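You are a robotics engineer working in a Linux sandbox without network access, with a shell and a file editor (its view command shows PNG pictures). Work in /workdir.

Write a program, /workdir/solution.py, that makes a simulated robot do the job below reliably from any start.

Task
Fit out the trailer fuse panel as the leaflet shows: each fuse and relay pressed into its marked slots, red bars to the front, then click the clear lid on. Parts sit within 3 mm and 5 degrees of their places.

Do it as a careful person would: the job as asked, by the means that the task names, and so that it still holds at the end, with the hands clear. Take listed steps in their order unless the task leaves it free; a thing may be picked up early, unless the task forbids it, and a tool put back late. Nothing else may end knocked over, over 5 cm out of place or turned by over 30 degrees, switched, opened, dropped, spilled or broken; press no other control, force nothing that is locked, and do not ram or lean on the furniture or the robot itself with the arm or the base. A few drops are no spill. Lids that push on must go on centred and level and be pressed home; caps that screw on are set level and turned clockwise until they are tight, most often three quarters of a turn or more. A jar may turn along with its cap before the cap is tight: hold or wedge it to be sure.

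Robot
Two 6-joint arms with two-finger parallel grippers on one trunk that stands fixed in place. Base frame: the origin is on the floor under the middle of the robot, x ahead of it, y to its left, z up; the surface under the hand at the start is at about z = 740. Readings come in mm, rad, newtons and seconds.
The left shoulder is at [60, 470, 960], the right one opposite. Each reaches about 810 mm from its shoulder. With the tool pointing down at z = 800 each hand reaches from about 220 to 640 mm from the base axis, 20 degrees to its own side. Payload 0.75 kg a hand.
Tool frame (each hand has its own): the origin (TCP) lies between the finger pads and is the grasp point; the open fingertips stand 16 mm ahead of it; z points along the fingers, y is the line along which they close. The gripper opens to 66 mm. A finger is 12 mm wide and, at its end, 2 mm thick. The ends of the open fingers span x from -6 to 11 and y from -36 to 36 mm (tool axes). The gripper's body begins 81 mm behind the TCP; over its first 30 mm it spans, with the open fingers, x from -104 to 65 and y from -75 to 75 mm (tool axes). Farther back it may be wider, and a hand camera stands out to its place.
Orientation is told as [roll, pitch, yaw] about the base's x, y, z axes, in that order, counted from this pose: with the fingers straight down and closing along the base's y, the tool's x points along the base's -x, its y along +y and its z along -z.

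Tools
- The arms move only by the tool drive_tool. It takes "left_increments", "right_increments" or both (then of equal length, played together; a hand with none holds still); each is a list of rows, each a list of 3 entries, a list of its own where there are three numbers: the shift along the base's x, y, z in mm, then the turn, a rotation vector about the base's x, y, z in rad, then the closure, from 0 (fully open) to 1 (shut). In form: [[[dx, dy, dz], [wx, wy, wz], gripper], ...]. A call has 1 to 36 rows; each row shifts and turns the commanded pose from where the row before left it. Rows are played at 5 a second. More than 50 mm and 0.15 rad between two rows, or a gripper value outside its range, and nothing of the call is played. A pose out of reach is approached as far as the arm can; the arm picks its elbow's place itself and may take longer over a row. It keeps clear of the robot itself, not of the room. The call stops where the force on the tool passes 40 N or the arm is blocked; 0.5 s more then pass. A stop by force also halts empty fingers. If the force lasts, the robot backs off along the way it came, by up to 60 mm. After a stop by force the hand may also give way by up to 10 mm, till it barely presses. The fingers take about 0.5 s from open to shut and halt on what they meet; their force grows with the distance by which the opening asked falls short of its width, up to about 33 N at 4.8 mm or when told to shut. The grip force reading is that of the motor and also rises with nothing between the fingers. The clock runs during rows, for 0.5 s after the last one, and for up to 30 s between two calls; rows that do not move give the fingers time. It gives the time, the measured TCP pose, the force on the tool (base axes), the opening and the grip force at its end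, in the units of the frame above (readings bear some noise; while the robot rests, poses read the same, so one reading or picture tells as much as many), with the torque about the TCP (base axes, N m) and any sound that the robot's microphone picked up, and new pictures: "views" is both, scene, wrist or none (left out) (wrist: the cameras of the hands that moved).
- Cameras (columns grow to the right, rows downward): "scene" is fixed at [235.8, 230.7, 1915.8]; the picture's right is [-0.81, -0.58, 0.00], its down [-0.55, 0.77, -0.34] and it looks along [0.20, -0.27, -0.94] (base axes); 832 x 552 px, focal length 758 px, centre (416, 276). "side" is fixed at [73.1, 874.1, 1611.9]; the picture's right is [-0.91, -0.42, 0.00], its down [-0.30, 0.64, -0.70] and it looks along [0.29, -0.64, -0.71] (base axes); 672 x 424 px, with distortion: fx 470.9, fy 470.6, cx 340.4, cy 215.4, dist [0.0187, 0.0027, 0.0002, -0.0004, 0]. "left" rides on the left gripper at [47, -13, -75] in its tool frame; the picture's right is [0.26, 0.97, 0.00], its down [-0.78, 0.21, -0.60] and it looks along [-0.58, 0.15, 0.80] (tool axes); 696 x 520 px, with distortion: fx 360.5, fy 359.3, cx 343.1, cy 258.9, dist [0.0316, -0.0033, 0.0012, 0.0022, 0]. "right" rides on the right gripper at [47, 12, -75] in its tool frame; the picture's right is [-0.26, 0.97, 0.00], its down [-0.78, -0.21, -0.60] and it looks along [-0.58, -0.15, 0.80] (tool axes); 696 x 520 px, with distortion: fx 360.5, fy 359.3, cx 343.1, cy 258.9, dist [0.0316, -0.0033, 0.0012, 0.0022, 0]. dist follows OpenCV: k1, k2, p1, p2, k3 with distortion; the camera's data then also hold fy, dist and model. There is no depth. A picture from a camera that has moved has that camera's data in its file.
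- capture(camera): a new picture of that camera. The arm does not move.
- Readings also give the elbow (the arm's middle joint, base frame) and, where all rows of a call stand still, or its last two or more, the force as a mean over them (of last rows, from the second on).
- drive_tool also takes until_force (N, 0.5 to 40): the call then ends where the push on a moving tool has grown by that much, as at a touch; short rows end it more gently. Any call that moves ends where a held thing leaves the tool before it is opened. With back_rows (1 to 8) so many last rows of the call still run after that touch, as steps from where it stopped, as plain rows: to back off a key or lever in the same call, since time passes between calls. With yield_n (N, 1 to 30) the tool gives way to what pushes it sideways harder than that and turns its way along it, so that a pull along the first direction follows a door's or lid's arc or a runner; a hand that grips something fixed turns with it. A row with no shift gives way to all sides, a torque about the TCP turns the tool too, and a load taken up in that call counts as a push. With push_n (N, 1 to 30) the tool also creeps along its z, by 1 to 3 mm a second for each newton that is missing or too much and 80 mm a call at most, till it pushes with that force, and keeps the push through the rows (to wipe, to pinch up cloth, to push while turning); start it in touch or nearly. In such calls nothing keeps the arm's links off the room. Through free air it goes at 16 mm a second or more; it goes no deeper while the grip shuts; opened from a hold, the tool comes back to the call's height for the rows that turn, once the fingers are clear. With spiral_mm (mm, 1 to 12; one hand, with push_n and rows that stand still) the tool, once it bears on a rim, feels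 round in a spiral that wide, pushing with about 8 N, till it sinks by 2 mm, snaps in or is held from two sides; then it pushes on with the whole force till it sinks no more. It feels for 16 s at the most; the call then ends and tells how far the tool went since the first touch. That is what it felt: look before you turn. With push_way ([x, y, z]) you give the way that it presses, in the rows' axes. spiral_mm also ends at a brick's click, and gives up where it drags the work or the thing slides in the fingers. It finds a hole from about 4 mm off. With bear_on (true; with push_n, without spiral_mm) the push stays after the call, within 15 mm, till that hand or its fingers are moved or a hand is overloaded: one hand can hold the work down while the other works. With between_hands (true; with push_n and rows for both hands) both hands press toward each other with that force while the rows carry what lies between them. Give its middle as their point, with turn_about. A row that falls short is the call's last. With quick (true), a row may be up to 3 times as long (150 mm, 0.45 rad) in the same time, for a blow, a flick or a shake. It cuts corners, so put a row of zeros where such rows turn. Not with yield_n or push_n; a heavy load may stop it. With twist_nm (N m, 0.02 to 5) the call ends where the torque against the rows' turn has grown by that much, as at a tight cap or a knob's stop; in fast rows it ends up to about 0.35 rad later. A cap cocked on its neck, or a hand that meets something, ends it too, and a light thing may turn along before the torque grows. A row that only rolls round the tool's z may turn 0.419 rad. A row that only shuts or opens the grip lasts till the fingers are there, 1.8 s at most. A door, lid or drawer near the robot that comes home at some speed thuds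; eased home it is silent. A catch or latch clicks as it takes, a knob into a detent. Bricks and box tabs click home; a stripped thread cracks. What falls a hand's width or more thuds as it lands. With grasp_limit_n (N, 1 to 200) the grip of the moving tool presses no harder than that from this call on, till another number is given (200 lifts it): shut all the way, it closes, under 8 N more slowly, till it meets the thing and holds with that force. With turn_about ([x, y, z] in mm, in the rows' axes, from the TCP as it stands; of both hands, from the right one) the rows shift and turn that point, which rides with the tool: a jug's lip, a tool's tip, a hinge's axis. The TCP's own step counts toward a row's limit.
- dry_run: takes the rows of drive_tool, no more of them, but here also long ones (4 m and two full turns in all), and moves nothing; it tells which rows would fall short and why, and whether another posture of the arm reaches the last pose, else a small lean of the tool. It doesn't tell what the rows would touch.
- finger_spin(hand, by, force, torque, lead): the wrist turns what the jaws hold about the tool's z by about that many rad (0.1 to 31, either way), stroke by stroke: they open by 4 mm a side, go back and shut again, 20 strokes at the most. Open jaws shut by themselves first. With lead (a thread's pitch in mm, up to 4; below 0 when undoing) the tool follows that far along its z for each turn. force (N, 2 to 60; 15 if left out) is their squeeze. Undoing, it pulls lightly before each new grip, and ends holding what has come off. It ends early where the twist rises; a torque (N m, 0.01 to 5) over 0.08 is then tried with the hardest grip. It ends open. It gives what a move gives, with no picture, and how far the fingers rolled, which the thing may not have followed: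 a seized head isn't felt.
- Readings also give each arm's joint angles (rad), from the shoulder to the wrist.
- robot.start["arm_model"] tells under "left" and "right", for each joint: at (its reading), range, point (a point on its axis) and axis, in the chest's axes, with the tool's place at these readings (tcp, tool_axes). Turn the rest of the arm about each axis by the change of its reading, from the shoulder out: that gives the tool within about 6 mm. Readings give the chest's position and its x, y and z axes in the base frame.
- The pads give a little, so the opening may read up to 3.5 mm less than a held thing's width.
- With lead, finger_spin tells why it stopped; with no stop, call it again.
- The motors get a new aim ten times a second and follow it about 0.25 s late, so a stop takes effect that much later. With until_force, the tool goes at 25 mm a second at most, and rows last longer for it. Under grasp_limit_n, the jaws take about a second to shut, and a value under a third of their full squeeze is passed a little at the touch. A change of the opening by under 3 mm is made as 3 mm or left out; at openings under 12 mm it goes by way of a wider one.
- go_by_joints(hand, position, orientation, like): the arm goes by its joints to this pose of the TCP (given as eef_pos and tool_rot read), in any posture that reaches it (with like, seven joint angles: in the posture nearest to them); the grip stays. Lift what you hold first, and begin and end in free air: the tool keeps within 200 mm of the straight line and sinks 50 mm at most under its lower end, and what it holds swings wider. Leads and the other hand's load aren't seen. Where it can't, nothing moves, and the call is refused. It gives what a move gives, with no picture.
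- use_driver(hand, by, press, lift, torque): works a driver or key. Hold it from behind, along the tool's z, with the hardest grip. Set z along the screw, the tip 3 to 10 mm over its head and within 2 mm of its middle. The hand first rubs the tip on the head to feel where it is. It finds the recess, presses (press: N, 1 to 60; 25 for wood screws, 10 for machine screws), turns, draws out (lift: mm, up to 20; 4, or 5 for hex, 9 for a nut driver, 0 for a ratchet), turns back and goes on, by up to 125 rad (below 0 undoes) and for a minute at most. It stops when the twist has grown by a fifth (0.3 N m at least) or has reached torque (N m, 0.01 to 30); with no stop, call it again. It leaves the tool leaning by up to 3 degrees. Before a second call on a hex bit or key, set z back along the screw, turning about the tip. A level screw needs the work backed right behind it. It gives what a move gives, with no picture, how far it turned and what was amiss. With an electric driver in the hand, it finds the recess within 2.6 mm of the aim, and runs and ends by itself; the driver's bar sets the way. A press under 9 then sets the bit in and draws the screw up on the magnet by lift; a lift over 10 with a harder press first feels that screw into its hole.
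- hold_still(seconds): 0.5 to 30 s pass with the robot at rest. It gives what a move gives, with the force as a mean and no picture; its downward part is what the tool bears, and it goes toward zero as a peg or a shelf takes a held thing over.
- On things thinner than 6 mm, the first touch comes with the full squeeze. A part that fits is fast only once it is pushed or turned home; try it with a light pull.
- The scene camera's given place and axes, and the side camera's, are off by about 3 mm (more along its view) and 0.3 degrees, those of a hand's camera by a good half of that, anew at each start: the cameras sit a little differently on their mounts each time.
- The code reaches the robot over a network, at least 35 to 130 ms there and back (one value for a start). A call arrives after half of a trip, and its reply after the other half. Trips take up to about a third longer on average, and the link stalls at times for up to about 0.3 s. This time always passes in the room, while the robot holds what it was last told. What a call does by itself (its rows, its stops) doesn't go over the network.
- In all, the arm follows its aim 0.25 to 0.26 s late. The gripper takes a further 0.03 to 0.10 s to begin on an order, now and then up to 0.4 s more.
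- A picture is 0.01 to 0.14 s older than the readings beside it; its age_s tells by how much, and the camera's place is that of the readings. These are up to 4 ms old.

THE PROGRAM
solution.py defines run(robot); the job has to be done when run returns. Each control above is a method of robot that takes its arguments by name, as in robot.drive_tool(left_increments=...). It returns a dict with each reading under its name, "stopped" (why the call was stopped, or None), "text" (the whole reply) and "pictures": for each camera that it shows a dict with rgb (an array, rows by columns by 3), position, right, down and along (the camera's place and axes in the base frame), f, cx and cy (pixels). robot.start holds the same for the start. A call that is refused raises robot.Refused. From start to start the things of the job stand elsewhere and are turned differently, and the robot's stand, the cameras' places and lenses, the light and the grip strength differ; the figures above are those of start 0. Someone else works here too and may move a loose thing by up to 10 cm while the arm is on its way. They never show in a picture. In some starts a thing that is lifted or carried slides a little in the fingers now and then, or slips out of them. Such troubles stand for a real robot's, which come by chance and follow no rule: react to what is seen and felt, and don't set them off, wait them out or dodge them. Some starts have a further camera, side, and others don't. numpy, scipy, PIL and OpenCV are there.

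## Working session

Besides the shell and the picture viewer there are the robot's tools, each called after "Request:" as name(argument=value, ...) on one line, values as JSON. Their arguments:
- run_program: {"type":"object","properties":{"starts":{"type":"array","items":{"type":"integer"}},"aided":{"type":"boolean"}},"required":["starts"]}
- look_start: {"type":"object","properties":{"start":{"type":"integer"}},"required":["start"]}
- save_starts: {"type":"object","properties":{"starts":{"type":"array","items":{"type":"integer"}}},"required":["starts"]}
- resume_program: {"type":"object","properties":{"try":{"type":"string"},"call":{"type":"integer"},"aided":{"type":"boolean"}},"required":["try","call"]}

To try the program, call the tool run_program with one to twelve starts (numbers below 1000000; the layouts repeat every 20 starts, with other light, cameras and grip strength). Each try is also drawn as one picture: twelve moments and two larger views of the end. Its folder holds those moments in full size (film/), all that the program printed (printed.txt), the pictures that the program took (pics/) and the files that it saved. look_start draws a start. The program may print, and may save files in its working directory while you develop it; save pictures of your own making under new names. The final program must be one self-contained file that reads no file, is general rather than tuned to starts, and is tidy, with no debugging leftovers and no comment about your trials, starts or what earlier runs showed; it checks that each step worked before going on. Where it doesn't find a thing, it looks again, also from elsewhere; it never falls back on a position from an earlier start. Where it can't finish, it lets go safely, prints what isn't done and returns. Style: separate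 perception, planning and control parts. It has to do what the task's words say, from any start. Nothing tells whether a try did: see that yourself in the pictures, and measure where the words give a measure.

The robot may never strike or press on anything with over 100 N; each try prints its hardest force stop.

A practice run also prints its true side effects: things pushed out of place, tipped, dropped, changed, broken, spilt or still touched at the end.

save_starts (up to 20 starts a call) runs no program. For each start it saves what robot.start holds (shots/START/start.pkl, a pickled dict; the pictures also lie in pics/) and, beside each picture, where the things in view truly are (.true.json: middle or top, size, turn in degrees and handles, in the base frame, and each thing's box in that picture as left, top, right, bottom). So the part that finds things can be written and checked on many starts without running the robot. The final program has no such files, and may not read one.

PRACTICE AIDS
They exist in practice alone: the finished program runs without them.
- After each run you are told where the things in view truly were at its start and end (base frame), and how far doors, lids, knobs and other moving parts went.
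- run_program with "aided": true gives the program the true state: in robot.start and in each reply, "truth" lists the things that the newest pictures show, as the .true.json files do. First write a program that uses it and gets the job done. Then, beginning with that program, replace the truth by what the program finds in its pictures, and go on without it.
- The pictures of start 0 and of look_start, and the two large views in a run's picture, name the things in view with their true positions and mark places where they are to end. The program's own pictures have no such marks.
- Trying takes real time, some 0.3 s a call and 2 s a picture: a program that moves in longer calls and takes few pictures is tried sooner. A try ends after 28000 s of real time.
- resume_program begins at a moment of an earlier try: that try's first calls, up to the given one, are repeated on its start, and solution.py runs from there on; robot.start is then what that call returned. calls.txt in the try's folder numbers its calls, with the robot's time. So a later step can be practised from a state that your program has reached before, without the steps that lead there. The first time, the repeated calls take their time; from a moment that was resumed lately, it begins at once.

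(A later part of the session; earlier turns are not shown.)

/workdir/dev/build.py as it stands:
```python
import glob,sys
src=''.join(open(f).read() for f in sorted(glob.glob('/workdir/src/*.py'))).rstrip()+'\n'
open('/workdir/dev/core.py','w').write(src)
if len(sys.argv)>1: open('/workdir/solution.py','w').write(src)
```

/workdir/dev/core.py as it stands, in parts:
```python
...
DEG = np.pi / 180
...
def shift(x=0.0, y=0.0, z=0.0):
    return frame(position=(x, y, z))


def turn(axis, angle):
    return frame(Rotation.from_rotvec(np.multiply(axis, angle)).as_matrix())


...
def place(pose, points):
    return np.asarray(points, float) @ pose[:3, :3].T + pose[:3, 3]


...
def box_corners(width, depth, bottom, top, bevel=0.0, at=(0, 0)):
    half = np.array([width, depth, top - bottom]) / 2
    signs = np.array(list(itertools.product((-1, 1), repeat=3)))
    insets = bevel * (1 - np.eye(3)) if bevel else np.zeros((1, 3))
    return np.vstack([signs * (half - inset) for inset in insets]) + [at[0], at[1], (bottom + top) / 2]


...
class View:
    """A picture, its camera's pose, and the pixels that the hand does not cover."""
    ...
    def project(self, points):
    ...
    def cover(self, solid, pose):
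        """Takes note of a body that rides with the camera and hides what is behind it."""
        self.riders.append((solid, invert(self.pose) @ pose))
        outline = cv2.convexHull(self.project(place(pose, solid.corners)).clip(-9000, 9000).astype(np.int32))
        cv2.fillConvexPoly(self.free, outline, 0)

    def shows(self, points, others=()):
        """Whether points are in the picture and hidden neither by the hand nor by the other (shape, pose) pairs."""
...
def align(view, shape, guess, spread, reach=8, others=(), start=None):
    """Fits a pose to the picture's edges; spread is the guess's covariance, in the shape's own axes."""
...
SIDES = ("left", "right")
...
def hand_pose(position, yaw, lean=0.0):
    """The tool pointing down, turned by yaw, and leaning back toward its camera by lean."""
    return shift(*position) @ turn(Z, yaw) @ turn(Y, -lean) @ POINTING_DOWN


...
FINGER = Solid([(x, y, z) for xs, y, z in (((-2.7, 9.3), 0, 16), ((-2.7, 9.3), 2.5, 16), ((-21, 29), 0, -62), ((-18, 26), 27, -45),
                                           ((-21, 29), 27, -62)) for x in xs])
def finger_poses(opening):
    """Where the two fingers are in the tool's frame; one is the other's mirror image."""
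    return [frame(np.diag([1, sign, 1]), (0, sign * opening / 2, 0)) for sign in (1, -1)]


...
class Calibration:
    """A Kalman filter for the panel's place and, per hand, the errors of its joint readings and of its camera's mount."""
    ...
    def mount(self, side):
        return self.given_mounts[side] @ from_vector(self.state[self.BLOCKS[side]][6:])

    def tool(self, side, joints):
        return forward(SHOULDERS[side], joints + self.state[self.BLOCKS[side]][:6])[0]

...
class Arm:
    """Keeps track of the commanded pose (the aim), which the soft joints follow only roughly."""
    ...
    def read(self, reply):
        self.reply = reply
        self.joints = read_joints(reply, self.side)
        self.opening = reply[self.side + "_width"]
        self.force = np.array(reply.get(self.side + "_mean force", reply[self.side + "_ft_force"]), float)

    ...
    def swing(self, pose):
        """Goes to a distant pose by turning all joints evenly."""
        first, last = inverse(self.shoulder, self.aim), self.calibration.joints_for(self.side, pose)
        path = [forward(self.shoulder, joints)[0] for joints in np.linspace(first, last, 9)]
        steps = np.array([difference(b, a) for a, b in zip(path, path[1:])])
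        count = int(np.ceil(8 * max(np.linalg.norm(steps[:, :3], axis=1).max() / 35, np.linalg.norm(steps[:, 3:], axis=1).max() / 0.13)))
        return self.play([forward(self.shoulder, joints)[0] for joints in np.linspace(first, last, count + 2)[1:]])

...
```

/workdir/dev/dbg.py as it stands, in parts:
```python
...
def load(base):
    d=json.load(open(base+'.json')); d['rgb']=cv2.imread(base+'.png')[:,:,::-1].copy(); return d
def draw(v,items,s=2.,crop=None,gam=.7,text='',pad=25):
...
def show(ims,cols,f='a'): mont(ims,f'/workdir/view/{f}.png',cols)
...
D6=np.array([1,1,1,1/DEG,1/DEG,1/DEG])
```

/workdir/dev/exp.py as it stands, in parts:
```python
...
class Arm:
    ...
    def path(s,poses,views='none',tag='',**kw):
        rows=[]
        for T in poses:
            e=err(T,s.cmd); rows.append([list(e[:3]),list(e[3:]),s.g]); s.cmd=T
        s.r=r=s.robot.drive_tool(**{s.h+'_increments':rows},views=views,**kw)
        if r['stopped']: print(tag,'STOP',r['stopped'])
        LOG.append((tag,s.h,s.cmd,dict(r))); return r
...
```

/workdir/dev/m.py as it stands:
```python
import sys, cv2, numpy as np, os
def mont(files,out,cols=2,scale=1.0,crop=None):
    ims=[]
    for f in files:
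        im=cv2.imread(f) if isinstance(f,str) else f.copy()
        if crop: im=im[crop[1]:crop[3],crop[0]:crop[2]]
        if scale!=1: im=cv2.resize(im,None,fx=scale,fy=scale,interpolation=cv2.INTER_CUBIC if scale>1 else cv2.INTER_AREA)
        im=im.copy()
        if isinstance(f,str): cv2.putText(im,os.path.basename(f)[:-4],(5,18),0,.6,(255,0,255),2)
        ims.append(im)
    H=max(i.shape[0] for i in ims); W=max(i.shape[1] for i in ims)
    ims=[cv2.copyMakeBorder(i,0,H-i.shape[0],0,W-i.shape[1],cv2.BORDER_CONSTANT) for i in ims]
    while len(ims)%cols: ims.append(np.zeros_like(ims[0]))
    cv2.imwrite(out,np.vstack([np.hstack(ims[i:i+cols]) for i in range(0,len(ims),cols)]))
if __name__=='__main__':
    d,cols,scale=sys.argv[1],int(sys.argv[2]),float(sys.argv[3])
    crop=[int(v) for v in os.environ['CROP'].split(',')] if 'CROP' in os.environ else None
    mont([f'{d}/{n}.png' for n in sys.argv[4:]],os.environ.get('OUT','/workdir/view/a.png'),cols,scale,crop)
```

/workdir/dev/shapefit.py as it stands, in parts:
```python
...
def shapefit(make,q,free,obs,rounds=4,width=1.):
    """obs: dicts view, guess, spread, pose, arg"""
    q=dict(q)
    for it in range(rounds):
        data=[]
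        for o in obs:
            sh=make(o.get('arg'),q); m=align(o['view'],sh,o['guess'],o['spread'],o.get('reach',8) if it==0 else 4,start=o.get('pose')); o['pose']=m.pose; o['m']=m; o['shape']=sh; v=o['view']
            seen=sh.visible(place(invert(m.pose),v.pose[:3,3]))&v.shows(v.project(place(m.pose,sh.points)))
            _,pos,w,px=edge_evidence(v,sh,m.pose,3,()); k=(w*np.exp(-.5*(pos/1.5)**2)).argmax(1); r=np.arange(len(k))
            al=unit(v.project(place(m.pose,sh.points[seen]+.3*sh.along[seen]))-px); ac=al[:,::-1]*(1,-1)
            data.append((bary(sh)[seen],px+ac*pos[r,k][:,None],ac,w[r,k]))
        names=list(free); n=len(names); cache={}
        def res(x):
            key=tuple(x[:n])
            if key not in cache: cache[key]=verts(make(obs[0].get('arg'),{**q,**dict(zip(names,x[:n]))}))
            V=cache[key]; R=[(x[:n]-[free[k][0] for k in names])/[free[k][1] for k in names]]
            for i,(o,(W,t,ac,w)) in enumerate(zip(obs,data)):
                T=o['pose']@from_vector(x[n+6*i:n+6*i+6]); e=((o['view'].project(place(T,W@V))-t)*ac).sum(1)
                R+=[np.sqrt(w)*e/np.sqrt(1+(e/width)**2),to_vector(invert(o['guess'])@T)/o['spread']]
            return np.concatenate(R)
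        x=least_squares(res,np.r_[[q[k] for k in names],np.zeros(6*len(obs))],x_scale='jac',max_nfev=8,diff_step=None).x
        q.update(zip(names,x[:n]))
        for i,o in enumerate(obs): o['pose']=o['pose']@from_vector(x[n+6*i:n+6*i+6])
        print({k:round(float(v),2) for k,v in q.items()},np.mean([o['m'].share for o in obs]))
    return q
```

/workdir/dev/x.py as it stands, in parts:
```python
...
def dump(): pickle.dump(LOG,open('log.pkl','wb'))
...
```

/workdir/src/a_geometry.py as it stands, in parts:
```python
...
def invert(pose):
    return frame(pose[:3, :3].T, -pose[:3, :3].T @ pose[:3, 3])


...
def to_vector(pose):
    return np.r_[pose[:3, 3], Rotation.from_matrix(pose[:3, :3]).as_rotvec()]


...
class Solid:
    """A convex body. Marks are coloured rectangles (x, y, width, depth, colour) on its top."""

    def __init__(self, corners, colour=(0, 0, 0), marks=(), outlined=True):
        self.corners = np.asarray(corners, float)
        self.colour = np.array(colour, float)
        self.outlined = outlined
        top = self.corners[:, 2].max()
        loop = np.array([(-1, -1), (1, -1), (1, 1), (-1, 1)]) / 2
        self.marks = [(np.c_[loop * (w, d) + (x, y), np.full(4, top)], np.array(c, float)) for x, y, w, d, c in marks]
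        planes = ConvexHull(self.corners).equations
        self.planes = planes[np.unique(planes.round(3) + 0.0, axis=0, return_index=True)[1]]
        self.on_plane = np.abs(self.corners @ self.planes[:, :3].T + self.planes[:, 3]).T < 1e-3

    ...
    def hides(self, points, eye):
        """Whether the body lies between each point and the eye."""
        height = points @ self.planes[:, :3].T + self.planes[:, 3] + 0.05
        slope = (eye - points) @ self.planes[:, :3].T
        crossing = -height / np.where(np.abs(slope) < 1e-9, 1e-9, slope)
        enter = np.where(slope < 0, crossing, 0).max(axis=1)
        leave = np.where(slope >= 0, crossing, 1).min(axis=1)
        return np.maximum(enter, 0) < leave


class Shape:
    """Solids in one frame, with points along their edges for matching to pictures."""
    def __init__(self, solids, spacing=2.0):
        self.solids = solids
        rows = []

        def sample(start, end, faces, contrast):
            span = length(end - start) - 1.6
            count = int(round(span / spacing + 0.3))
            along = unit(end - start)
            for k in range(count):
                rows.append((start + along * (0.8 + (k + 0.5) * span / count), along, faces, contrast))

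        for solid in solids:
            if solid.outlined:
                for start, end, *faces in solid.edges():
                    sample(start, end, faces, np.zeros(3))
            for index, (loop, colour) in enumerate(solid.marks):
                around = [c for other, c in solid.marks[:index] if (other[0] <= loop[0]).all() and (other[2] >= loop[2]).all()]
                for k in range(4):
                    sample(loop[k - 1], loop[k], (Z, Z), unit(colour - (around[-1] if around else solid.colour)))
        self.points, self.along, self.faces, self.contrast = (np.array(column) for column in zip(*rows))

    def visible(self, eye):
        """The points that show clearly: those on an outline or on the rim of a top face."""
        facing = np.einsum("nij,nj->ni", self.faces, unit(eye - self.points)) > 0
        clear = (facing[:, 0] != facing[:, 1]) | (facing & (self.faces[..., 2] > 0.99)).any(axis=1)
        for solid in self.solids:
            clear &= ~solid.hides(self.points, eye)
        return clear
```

View /workdir/view/a.png

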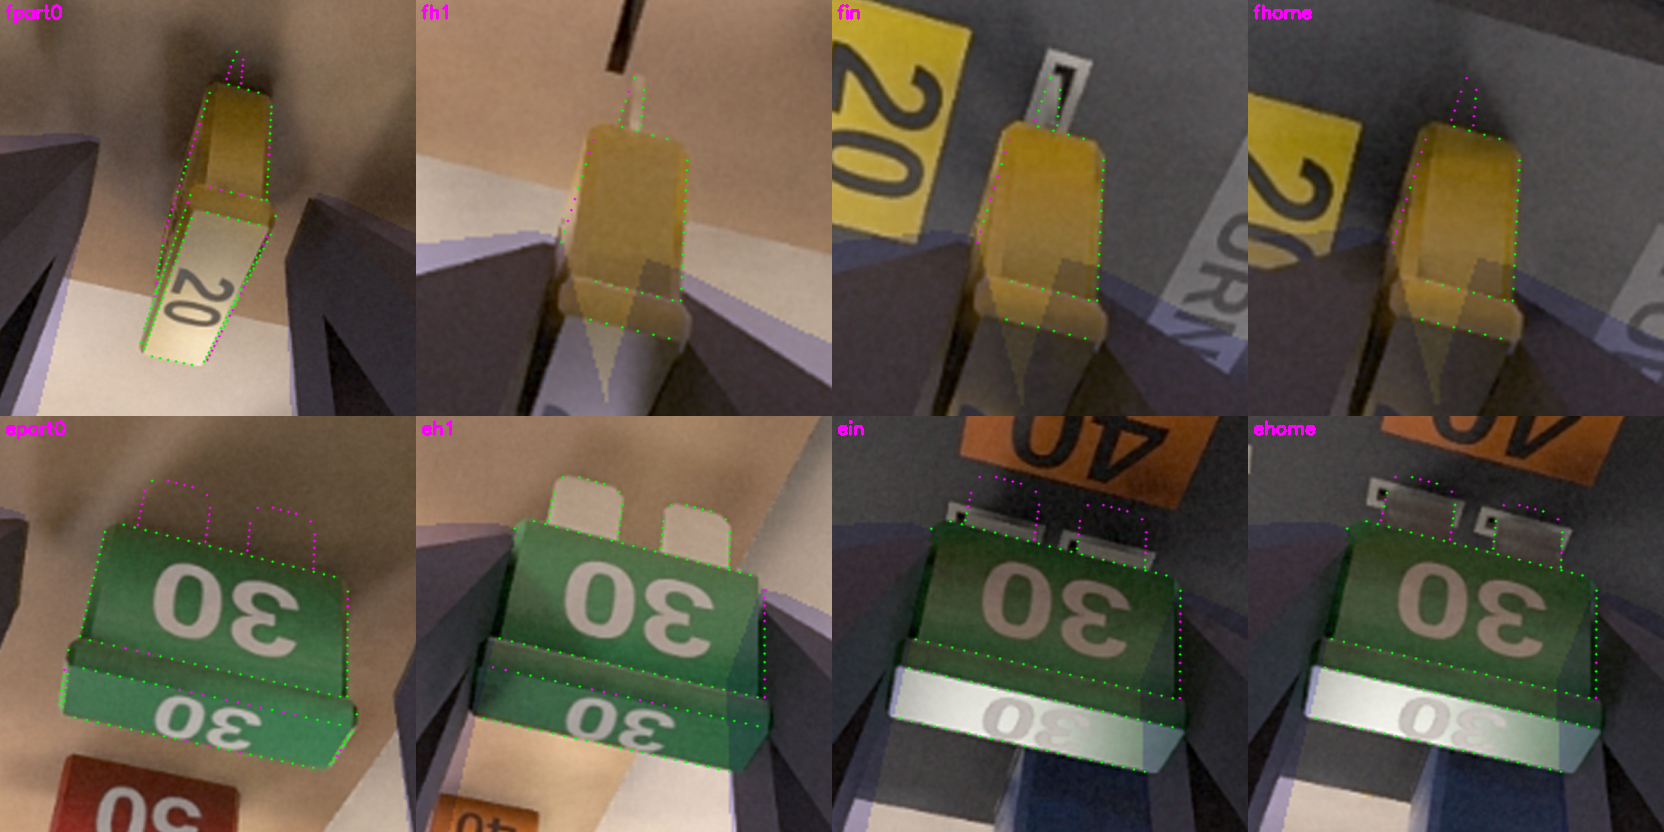

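```bash
cd /workdir; cat > dev/t34.py <<'E'
from dbg import *
C,V=pickle.load(open('/workdir/runs/020_start3/views.pkl','rb'))
def view(i):
    t,s,q,o,p=V[i]; T=C.tool(s,q); v=View(p,T@C.mount(s))
    for f in finger_poses(o+1): v.cover(FINGER,T@f)
    return v
if __name__=='__main__':
    L=pickle.load(open('/workdir/runs/020_start3/log.pkl','rb'))
    for n,k,r in L[::-1]:
        t=[t for t in r.get('truth',[]) if 'lid' in t['name']]
        if t: print(t); break
    ims=[]
    for i in (25,26,28,29):
        p=V[i][4]; im=((p['rgb'][:,:,::-1]/255.)**.9*255).astype(np.uint8); v=view(i); im=cv2.resize(im,None,fx=1.6,fy=1.6,interpolation=cv2.INTER_CUBIC)[:440]
        T=shift(286,-50,740)@turn(Z,t[0]['yaw']*DEG)
        for c in (box_corners(168,96,0,45),box_corners(60,10,45,60)):
            for P in v.project(place(T,c))*1.6+.3: cv2.circle(im,tuple(np.round(P).astype(int).tolist()),3,(0,0,255),1)
        ims.append(im[:,:900])
    show(ims,2)
E
cd dev; python3 t34.py
```

```text
[{'name': 'clear panel lid', 'centre': [286.0, -50.0, 770.0], 'size': [168.0, 96.0, 60.0], 'yaw': -100.0, 'tilt': 0, 'foot_top_z': [740.0, 800.0]}]
```

View /workdir/view/a.png

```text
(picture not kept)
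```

```bash
cd /workdir; python3 - <<'E'
s=open('src/a_geometry.py').read()
s=s.replace("marks=(), outlined=True):","marks=(), outlined=True, clear=False):").replace("        self.outlined = outlined\n","        self.outlined, self.clear = outlined, clear\n")
s=s.replace("        return np.maximum(enter, 0) < leave\n","        return (np.maximum(enter, 0) < leave) & (not self.clear)\n")
s=s.replace('''        def sample(start, end, faces, contrast):''','''        def sample(start, end, faces, contrast, always=False):''').replace("along, faces, contrast))","along, faces, contrast, always))")
s=s.replace("                    sample(start, end, faces, np.zeros(3))","                    sample(start, end, faces, np.zeros(3), solid.clear and min(face[2] for face in faces) < -0.99)")
s=s.replace("self.faces, self.contrast = (","self.faces, self.contrast, self.always = (")
s=s.replace('''"""The points that show clearly: those on an outline or on the rim of a top face."""''','''"""The points that show well: on an outline, round a top face, or round the foot of a clear body."""''')
s=s.replace('''        clear = (facing[:, 0] != facing[:, 1]) | (facing & (self.faces[..., 2] > 0.99)).any(axis=1)
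        for solid in self.solids:
            clear &= ~solid.hides(self.points, eye)
        return clear
''','''        seen = (facing[:, 0] != facing[:, 1]) | (facing & (self.faces[..., 2] > 0.99)).any(axis=1) | self.always
        for solid in self.solids:
            seen &= ~solid.hides(self.points, eye)
        return seen
''')
open('src/a_geometry.py','w').write(s)
s=open('dev/shapefit.py').read()
s=s.replace("v.shows(v.project(place(m.pose,sh.points)))","v.shows(place(m.pose,sh.points))")
open('dev/shapefit.py','w').write(s)
E
python3 dev/build.py; cat > dev/t35.py <<'E'
from t34 import *
from shapefit import *
def mk(_,q): return Shape([Solid(box_corners(q['w'],q['d'],0,q['h']),(150,140,125),clear=True),Solid(box_corners(q['iw'],q['id'],0,.01),(150,140,125),clear=True),Solid(box_corners(q['hw'],q['hd'],q['z'],q['t'],q['b']),(55,52,52))],3)
q=dict(w=168,d=96,h=41.5,iw=162,id=90,hw=60,hd=12,z=41,t=60,b=1.5); obs=[]
for i in range(25,33):
    v=view(i); P=shift(286,-50,740)@turn(Z,-100*DEG); sh=mk(0,q); m=align(v,sh,P,[3,3,.7,.005,.005,.03],14); print(i,m.share,to_vector(invert(P)@m.pose)*D6)
    obs.append(dict(view=v,guess=P,spread=np.array([3,3,.5,.005,.005,.03]),pose=m.pose,reach=6))
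q=shapefit(mk,q,dict(w=(168,.3),d=(96,.3),h=(41.5,3),iw=(162,3),id=(90,3),hw=(60,3),hd=(12,2),z=(41,2),t=(60,.5),b=(1.5,.5)),obs,5)
for o in obs: print(to_vector(invert(o['guess'])@o['pose'])*D6,o['m'].share)
show([draw(obs[k]['view'],[(obs[k]['shape'],obs[k]['pose'])],1.6,None,.9)[:440,:900] for k in (0,1,3,4)],2)
E
cd dev; python3 t35.py
```

```text
25 0.8302687411598303 [ 1.79 -0.32 -0.35  0.16 -0.02  0.87]
26 0.7543352601156069 [ 1.61  0.01 -0.22  0.19  0.13  0.89]
27 0.891566265060241 [ 0.56  0.61 -1.26  0.14  0.16  0.91]
28 0.8353982300884956 [ 1.49 -0.39 -0.07  0.24  0.11  0.77]
29 0.8692660550458715 [ 1.66 -0.61  0.16 -0.01  0.29  0.85]
30 0.8027522935779816 [ 1.06 -0.45 -0.23  0.14  0.26  0.85]
31 0.9108910891089109 [ 0.79 -1.07 -0.78 -0.16  0.52  0.8 ]
32 0.7713717693836978 [ 1.81 -0.7  -0.05 -0.12  0.22  0.76]
{'w': 168.51, 'd': 96.2, 'h': 40.66, 'iw': 162.31, 'id': 90.06, 'hw': 59.66, 'hd': 11.43, 'z': 46.12, 't': 59.14, 'b': 1.07} 0.8363533850264355
{'w': 168.58, 'd': 96.2, 'h': 40.63, 'iw': 162.35, 'id': 90.03, 'hw': 59.73, 'hd': 11.41, 'z': 46.52, 't': 59.08, 'b': 1.05} 0.8730663610943002
{'w': 168.58, 'd': 96.21, 'h': 40.62, 'iw': 162.35, 'id': 90.03, 'hw': 59.71, 'hd': 11.4, 'z': 46.43, 't': 59.09, 'b': 1.05} 0.8715738942920841
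{'w': 168.58, 'd': 96.2, 'h': 40.63, 'iw': 162.35, 'id': 90.03, 'hw': 59.73, 'hd': 11.42, 'z': 46.55, 't': 59.09, 'b': 1.06} 0.8723061259485989
{'w': 168.58, 'd': 96.21, 'h': 40.63, 'iw': 162.35, 'id': 90.03, 'hw': 59.72, 'hd': 11.41, 'z': 46.47, 't': 59.09, 'b': 1.05} 0.8729744118479051
[ 1.96 -0.34 -0.18  0.    0.25  0.86] 0.8691322901849218
[ 1.88 -0.21  0.63 -0.17  0.09  0.89] 0.7941176470588235
[ 1.53 -0.18  0.41 -0.07  0.19  0.97] 0.8524590163934426
[ 1.74 -0.31  0.   -0.01  0.3   0.86] 0.9447415329768271
[ 1.74 -0.61  0.17 -0.01  0.14  0.84] 0.9061784897025171
[ 1.39 -0.45  0.54  0.12  0.01  0.86] 0.8302752293577982
[ 1.15 -0.92  0.02  0.18  0.29  0.81] 0.9108910891089109
[ 1.99 -0.71  0.15  0.03  0.16  0.77] 0.876
```

View /workdir/view/a.png

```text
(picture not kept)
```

```bash
cd /workdir; cp solution.py dev/exp022.py; cat > solution.py <<'E'
import sys
sys.path.insert(0,'/workdir/dev')
from x import *
def run(robot):
    C=Calibration(robot.start,np.eye(4)); A={h:Arm(robot,h,C) for h in SIDES}
    for h,sg in (('left',1),('right',-1)): A[h].swing(hand_pose((250,520*sg,1010),0))
    r=robot.capture(camera='scene')
    pickle.dump((r['pictures']['scene'],robot.start['truth'],r.get('truth')),open('scene.pkl','wb'))
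E
```

```text
(no output)
```

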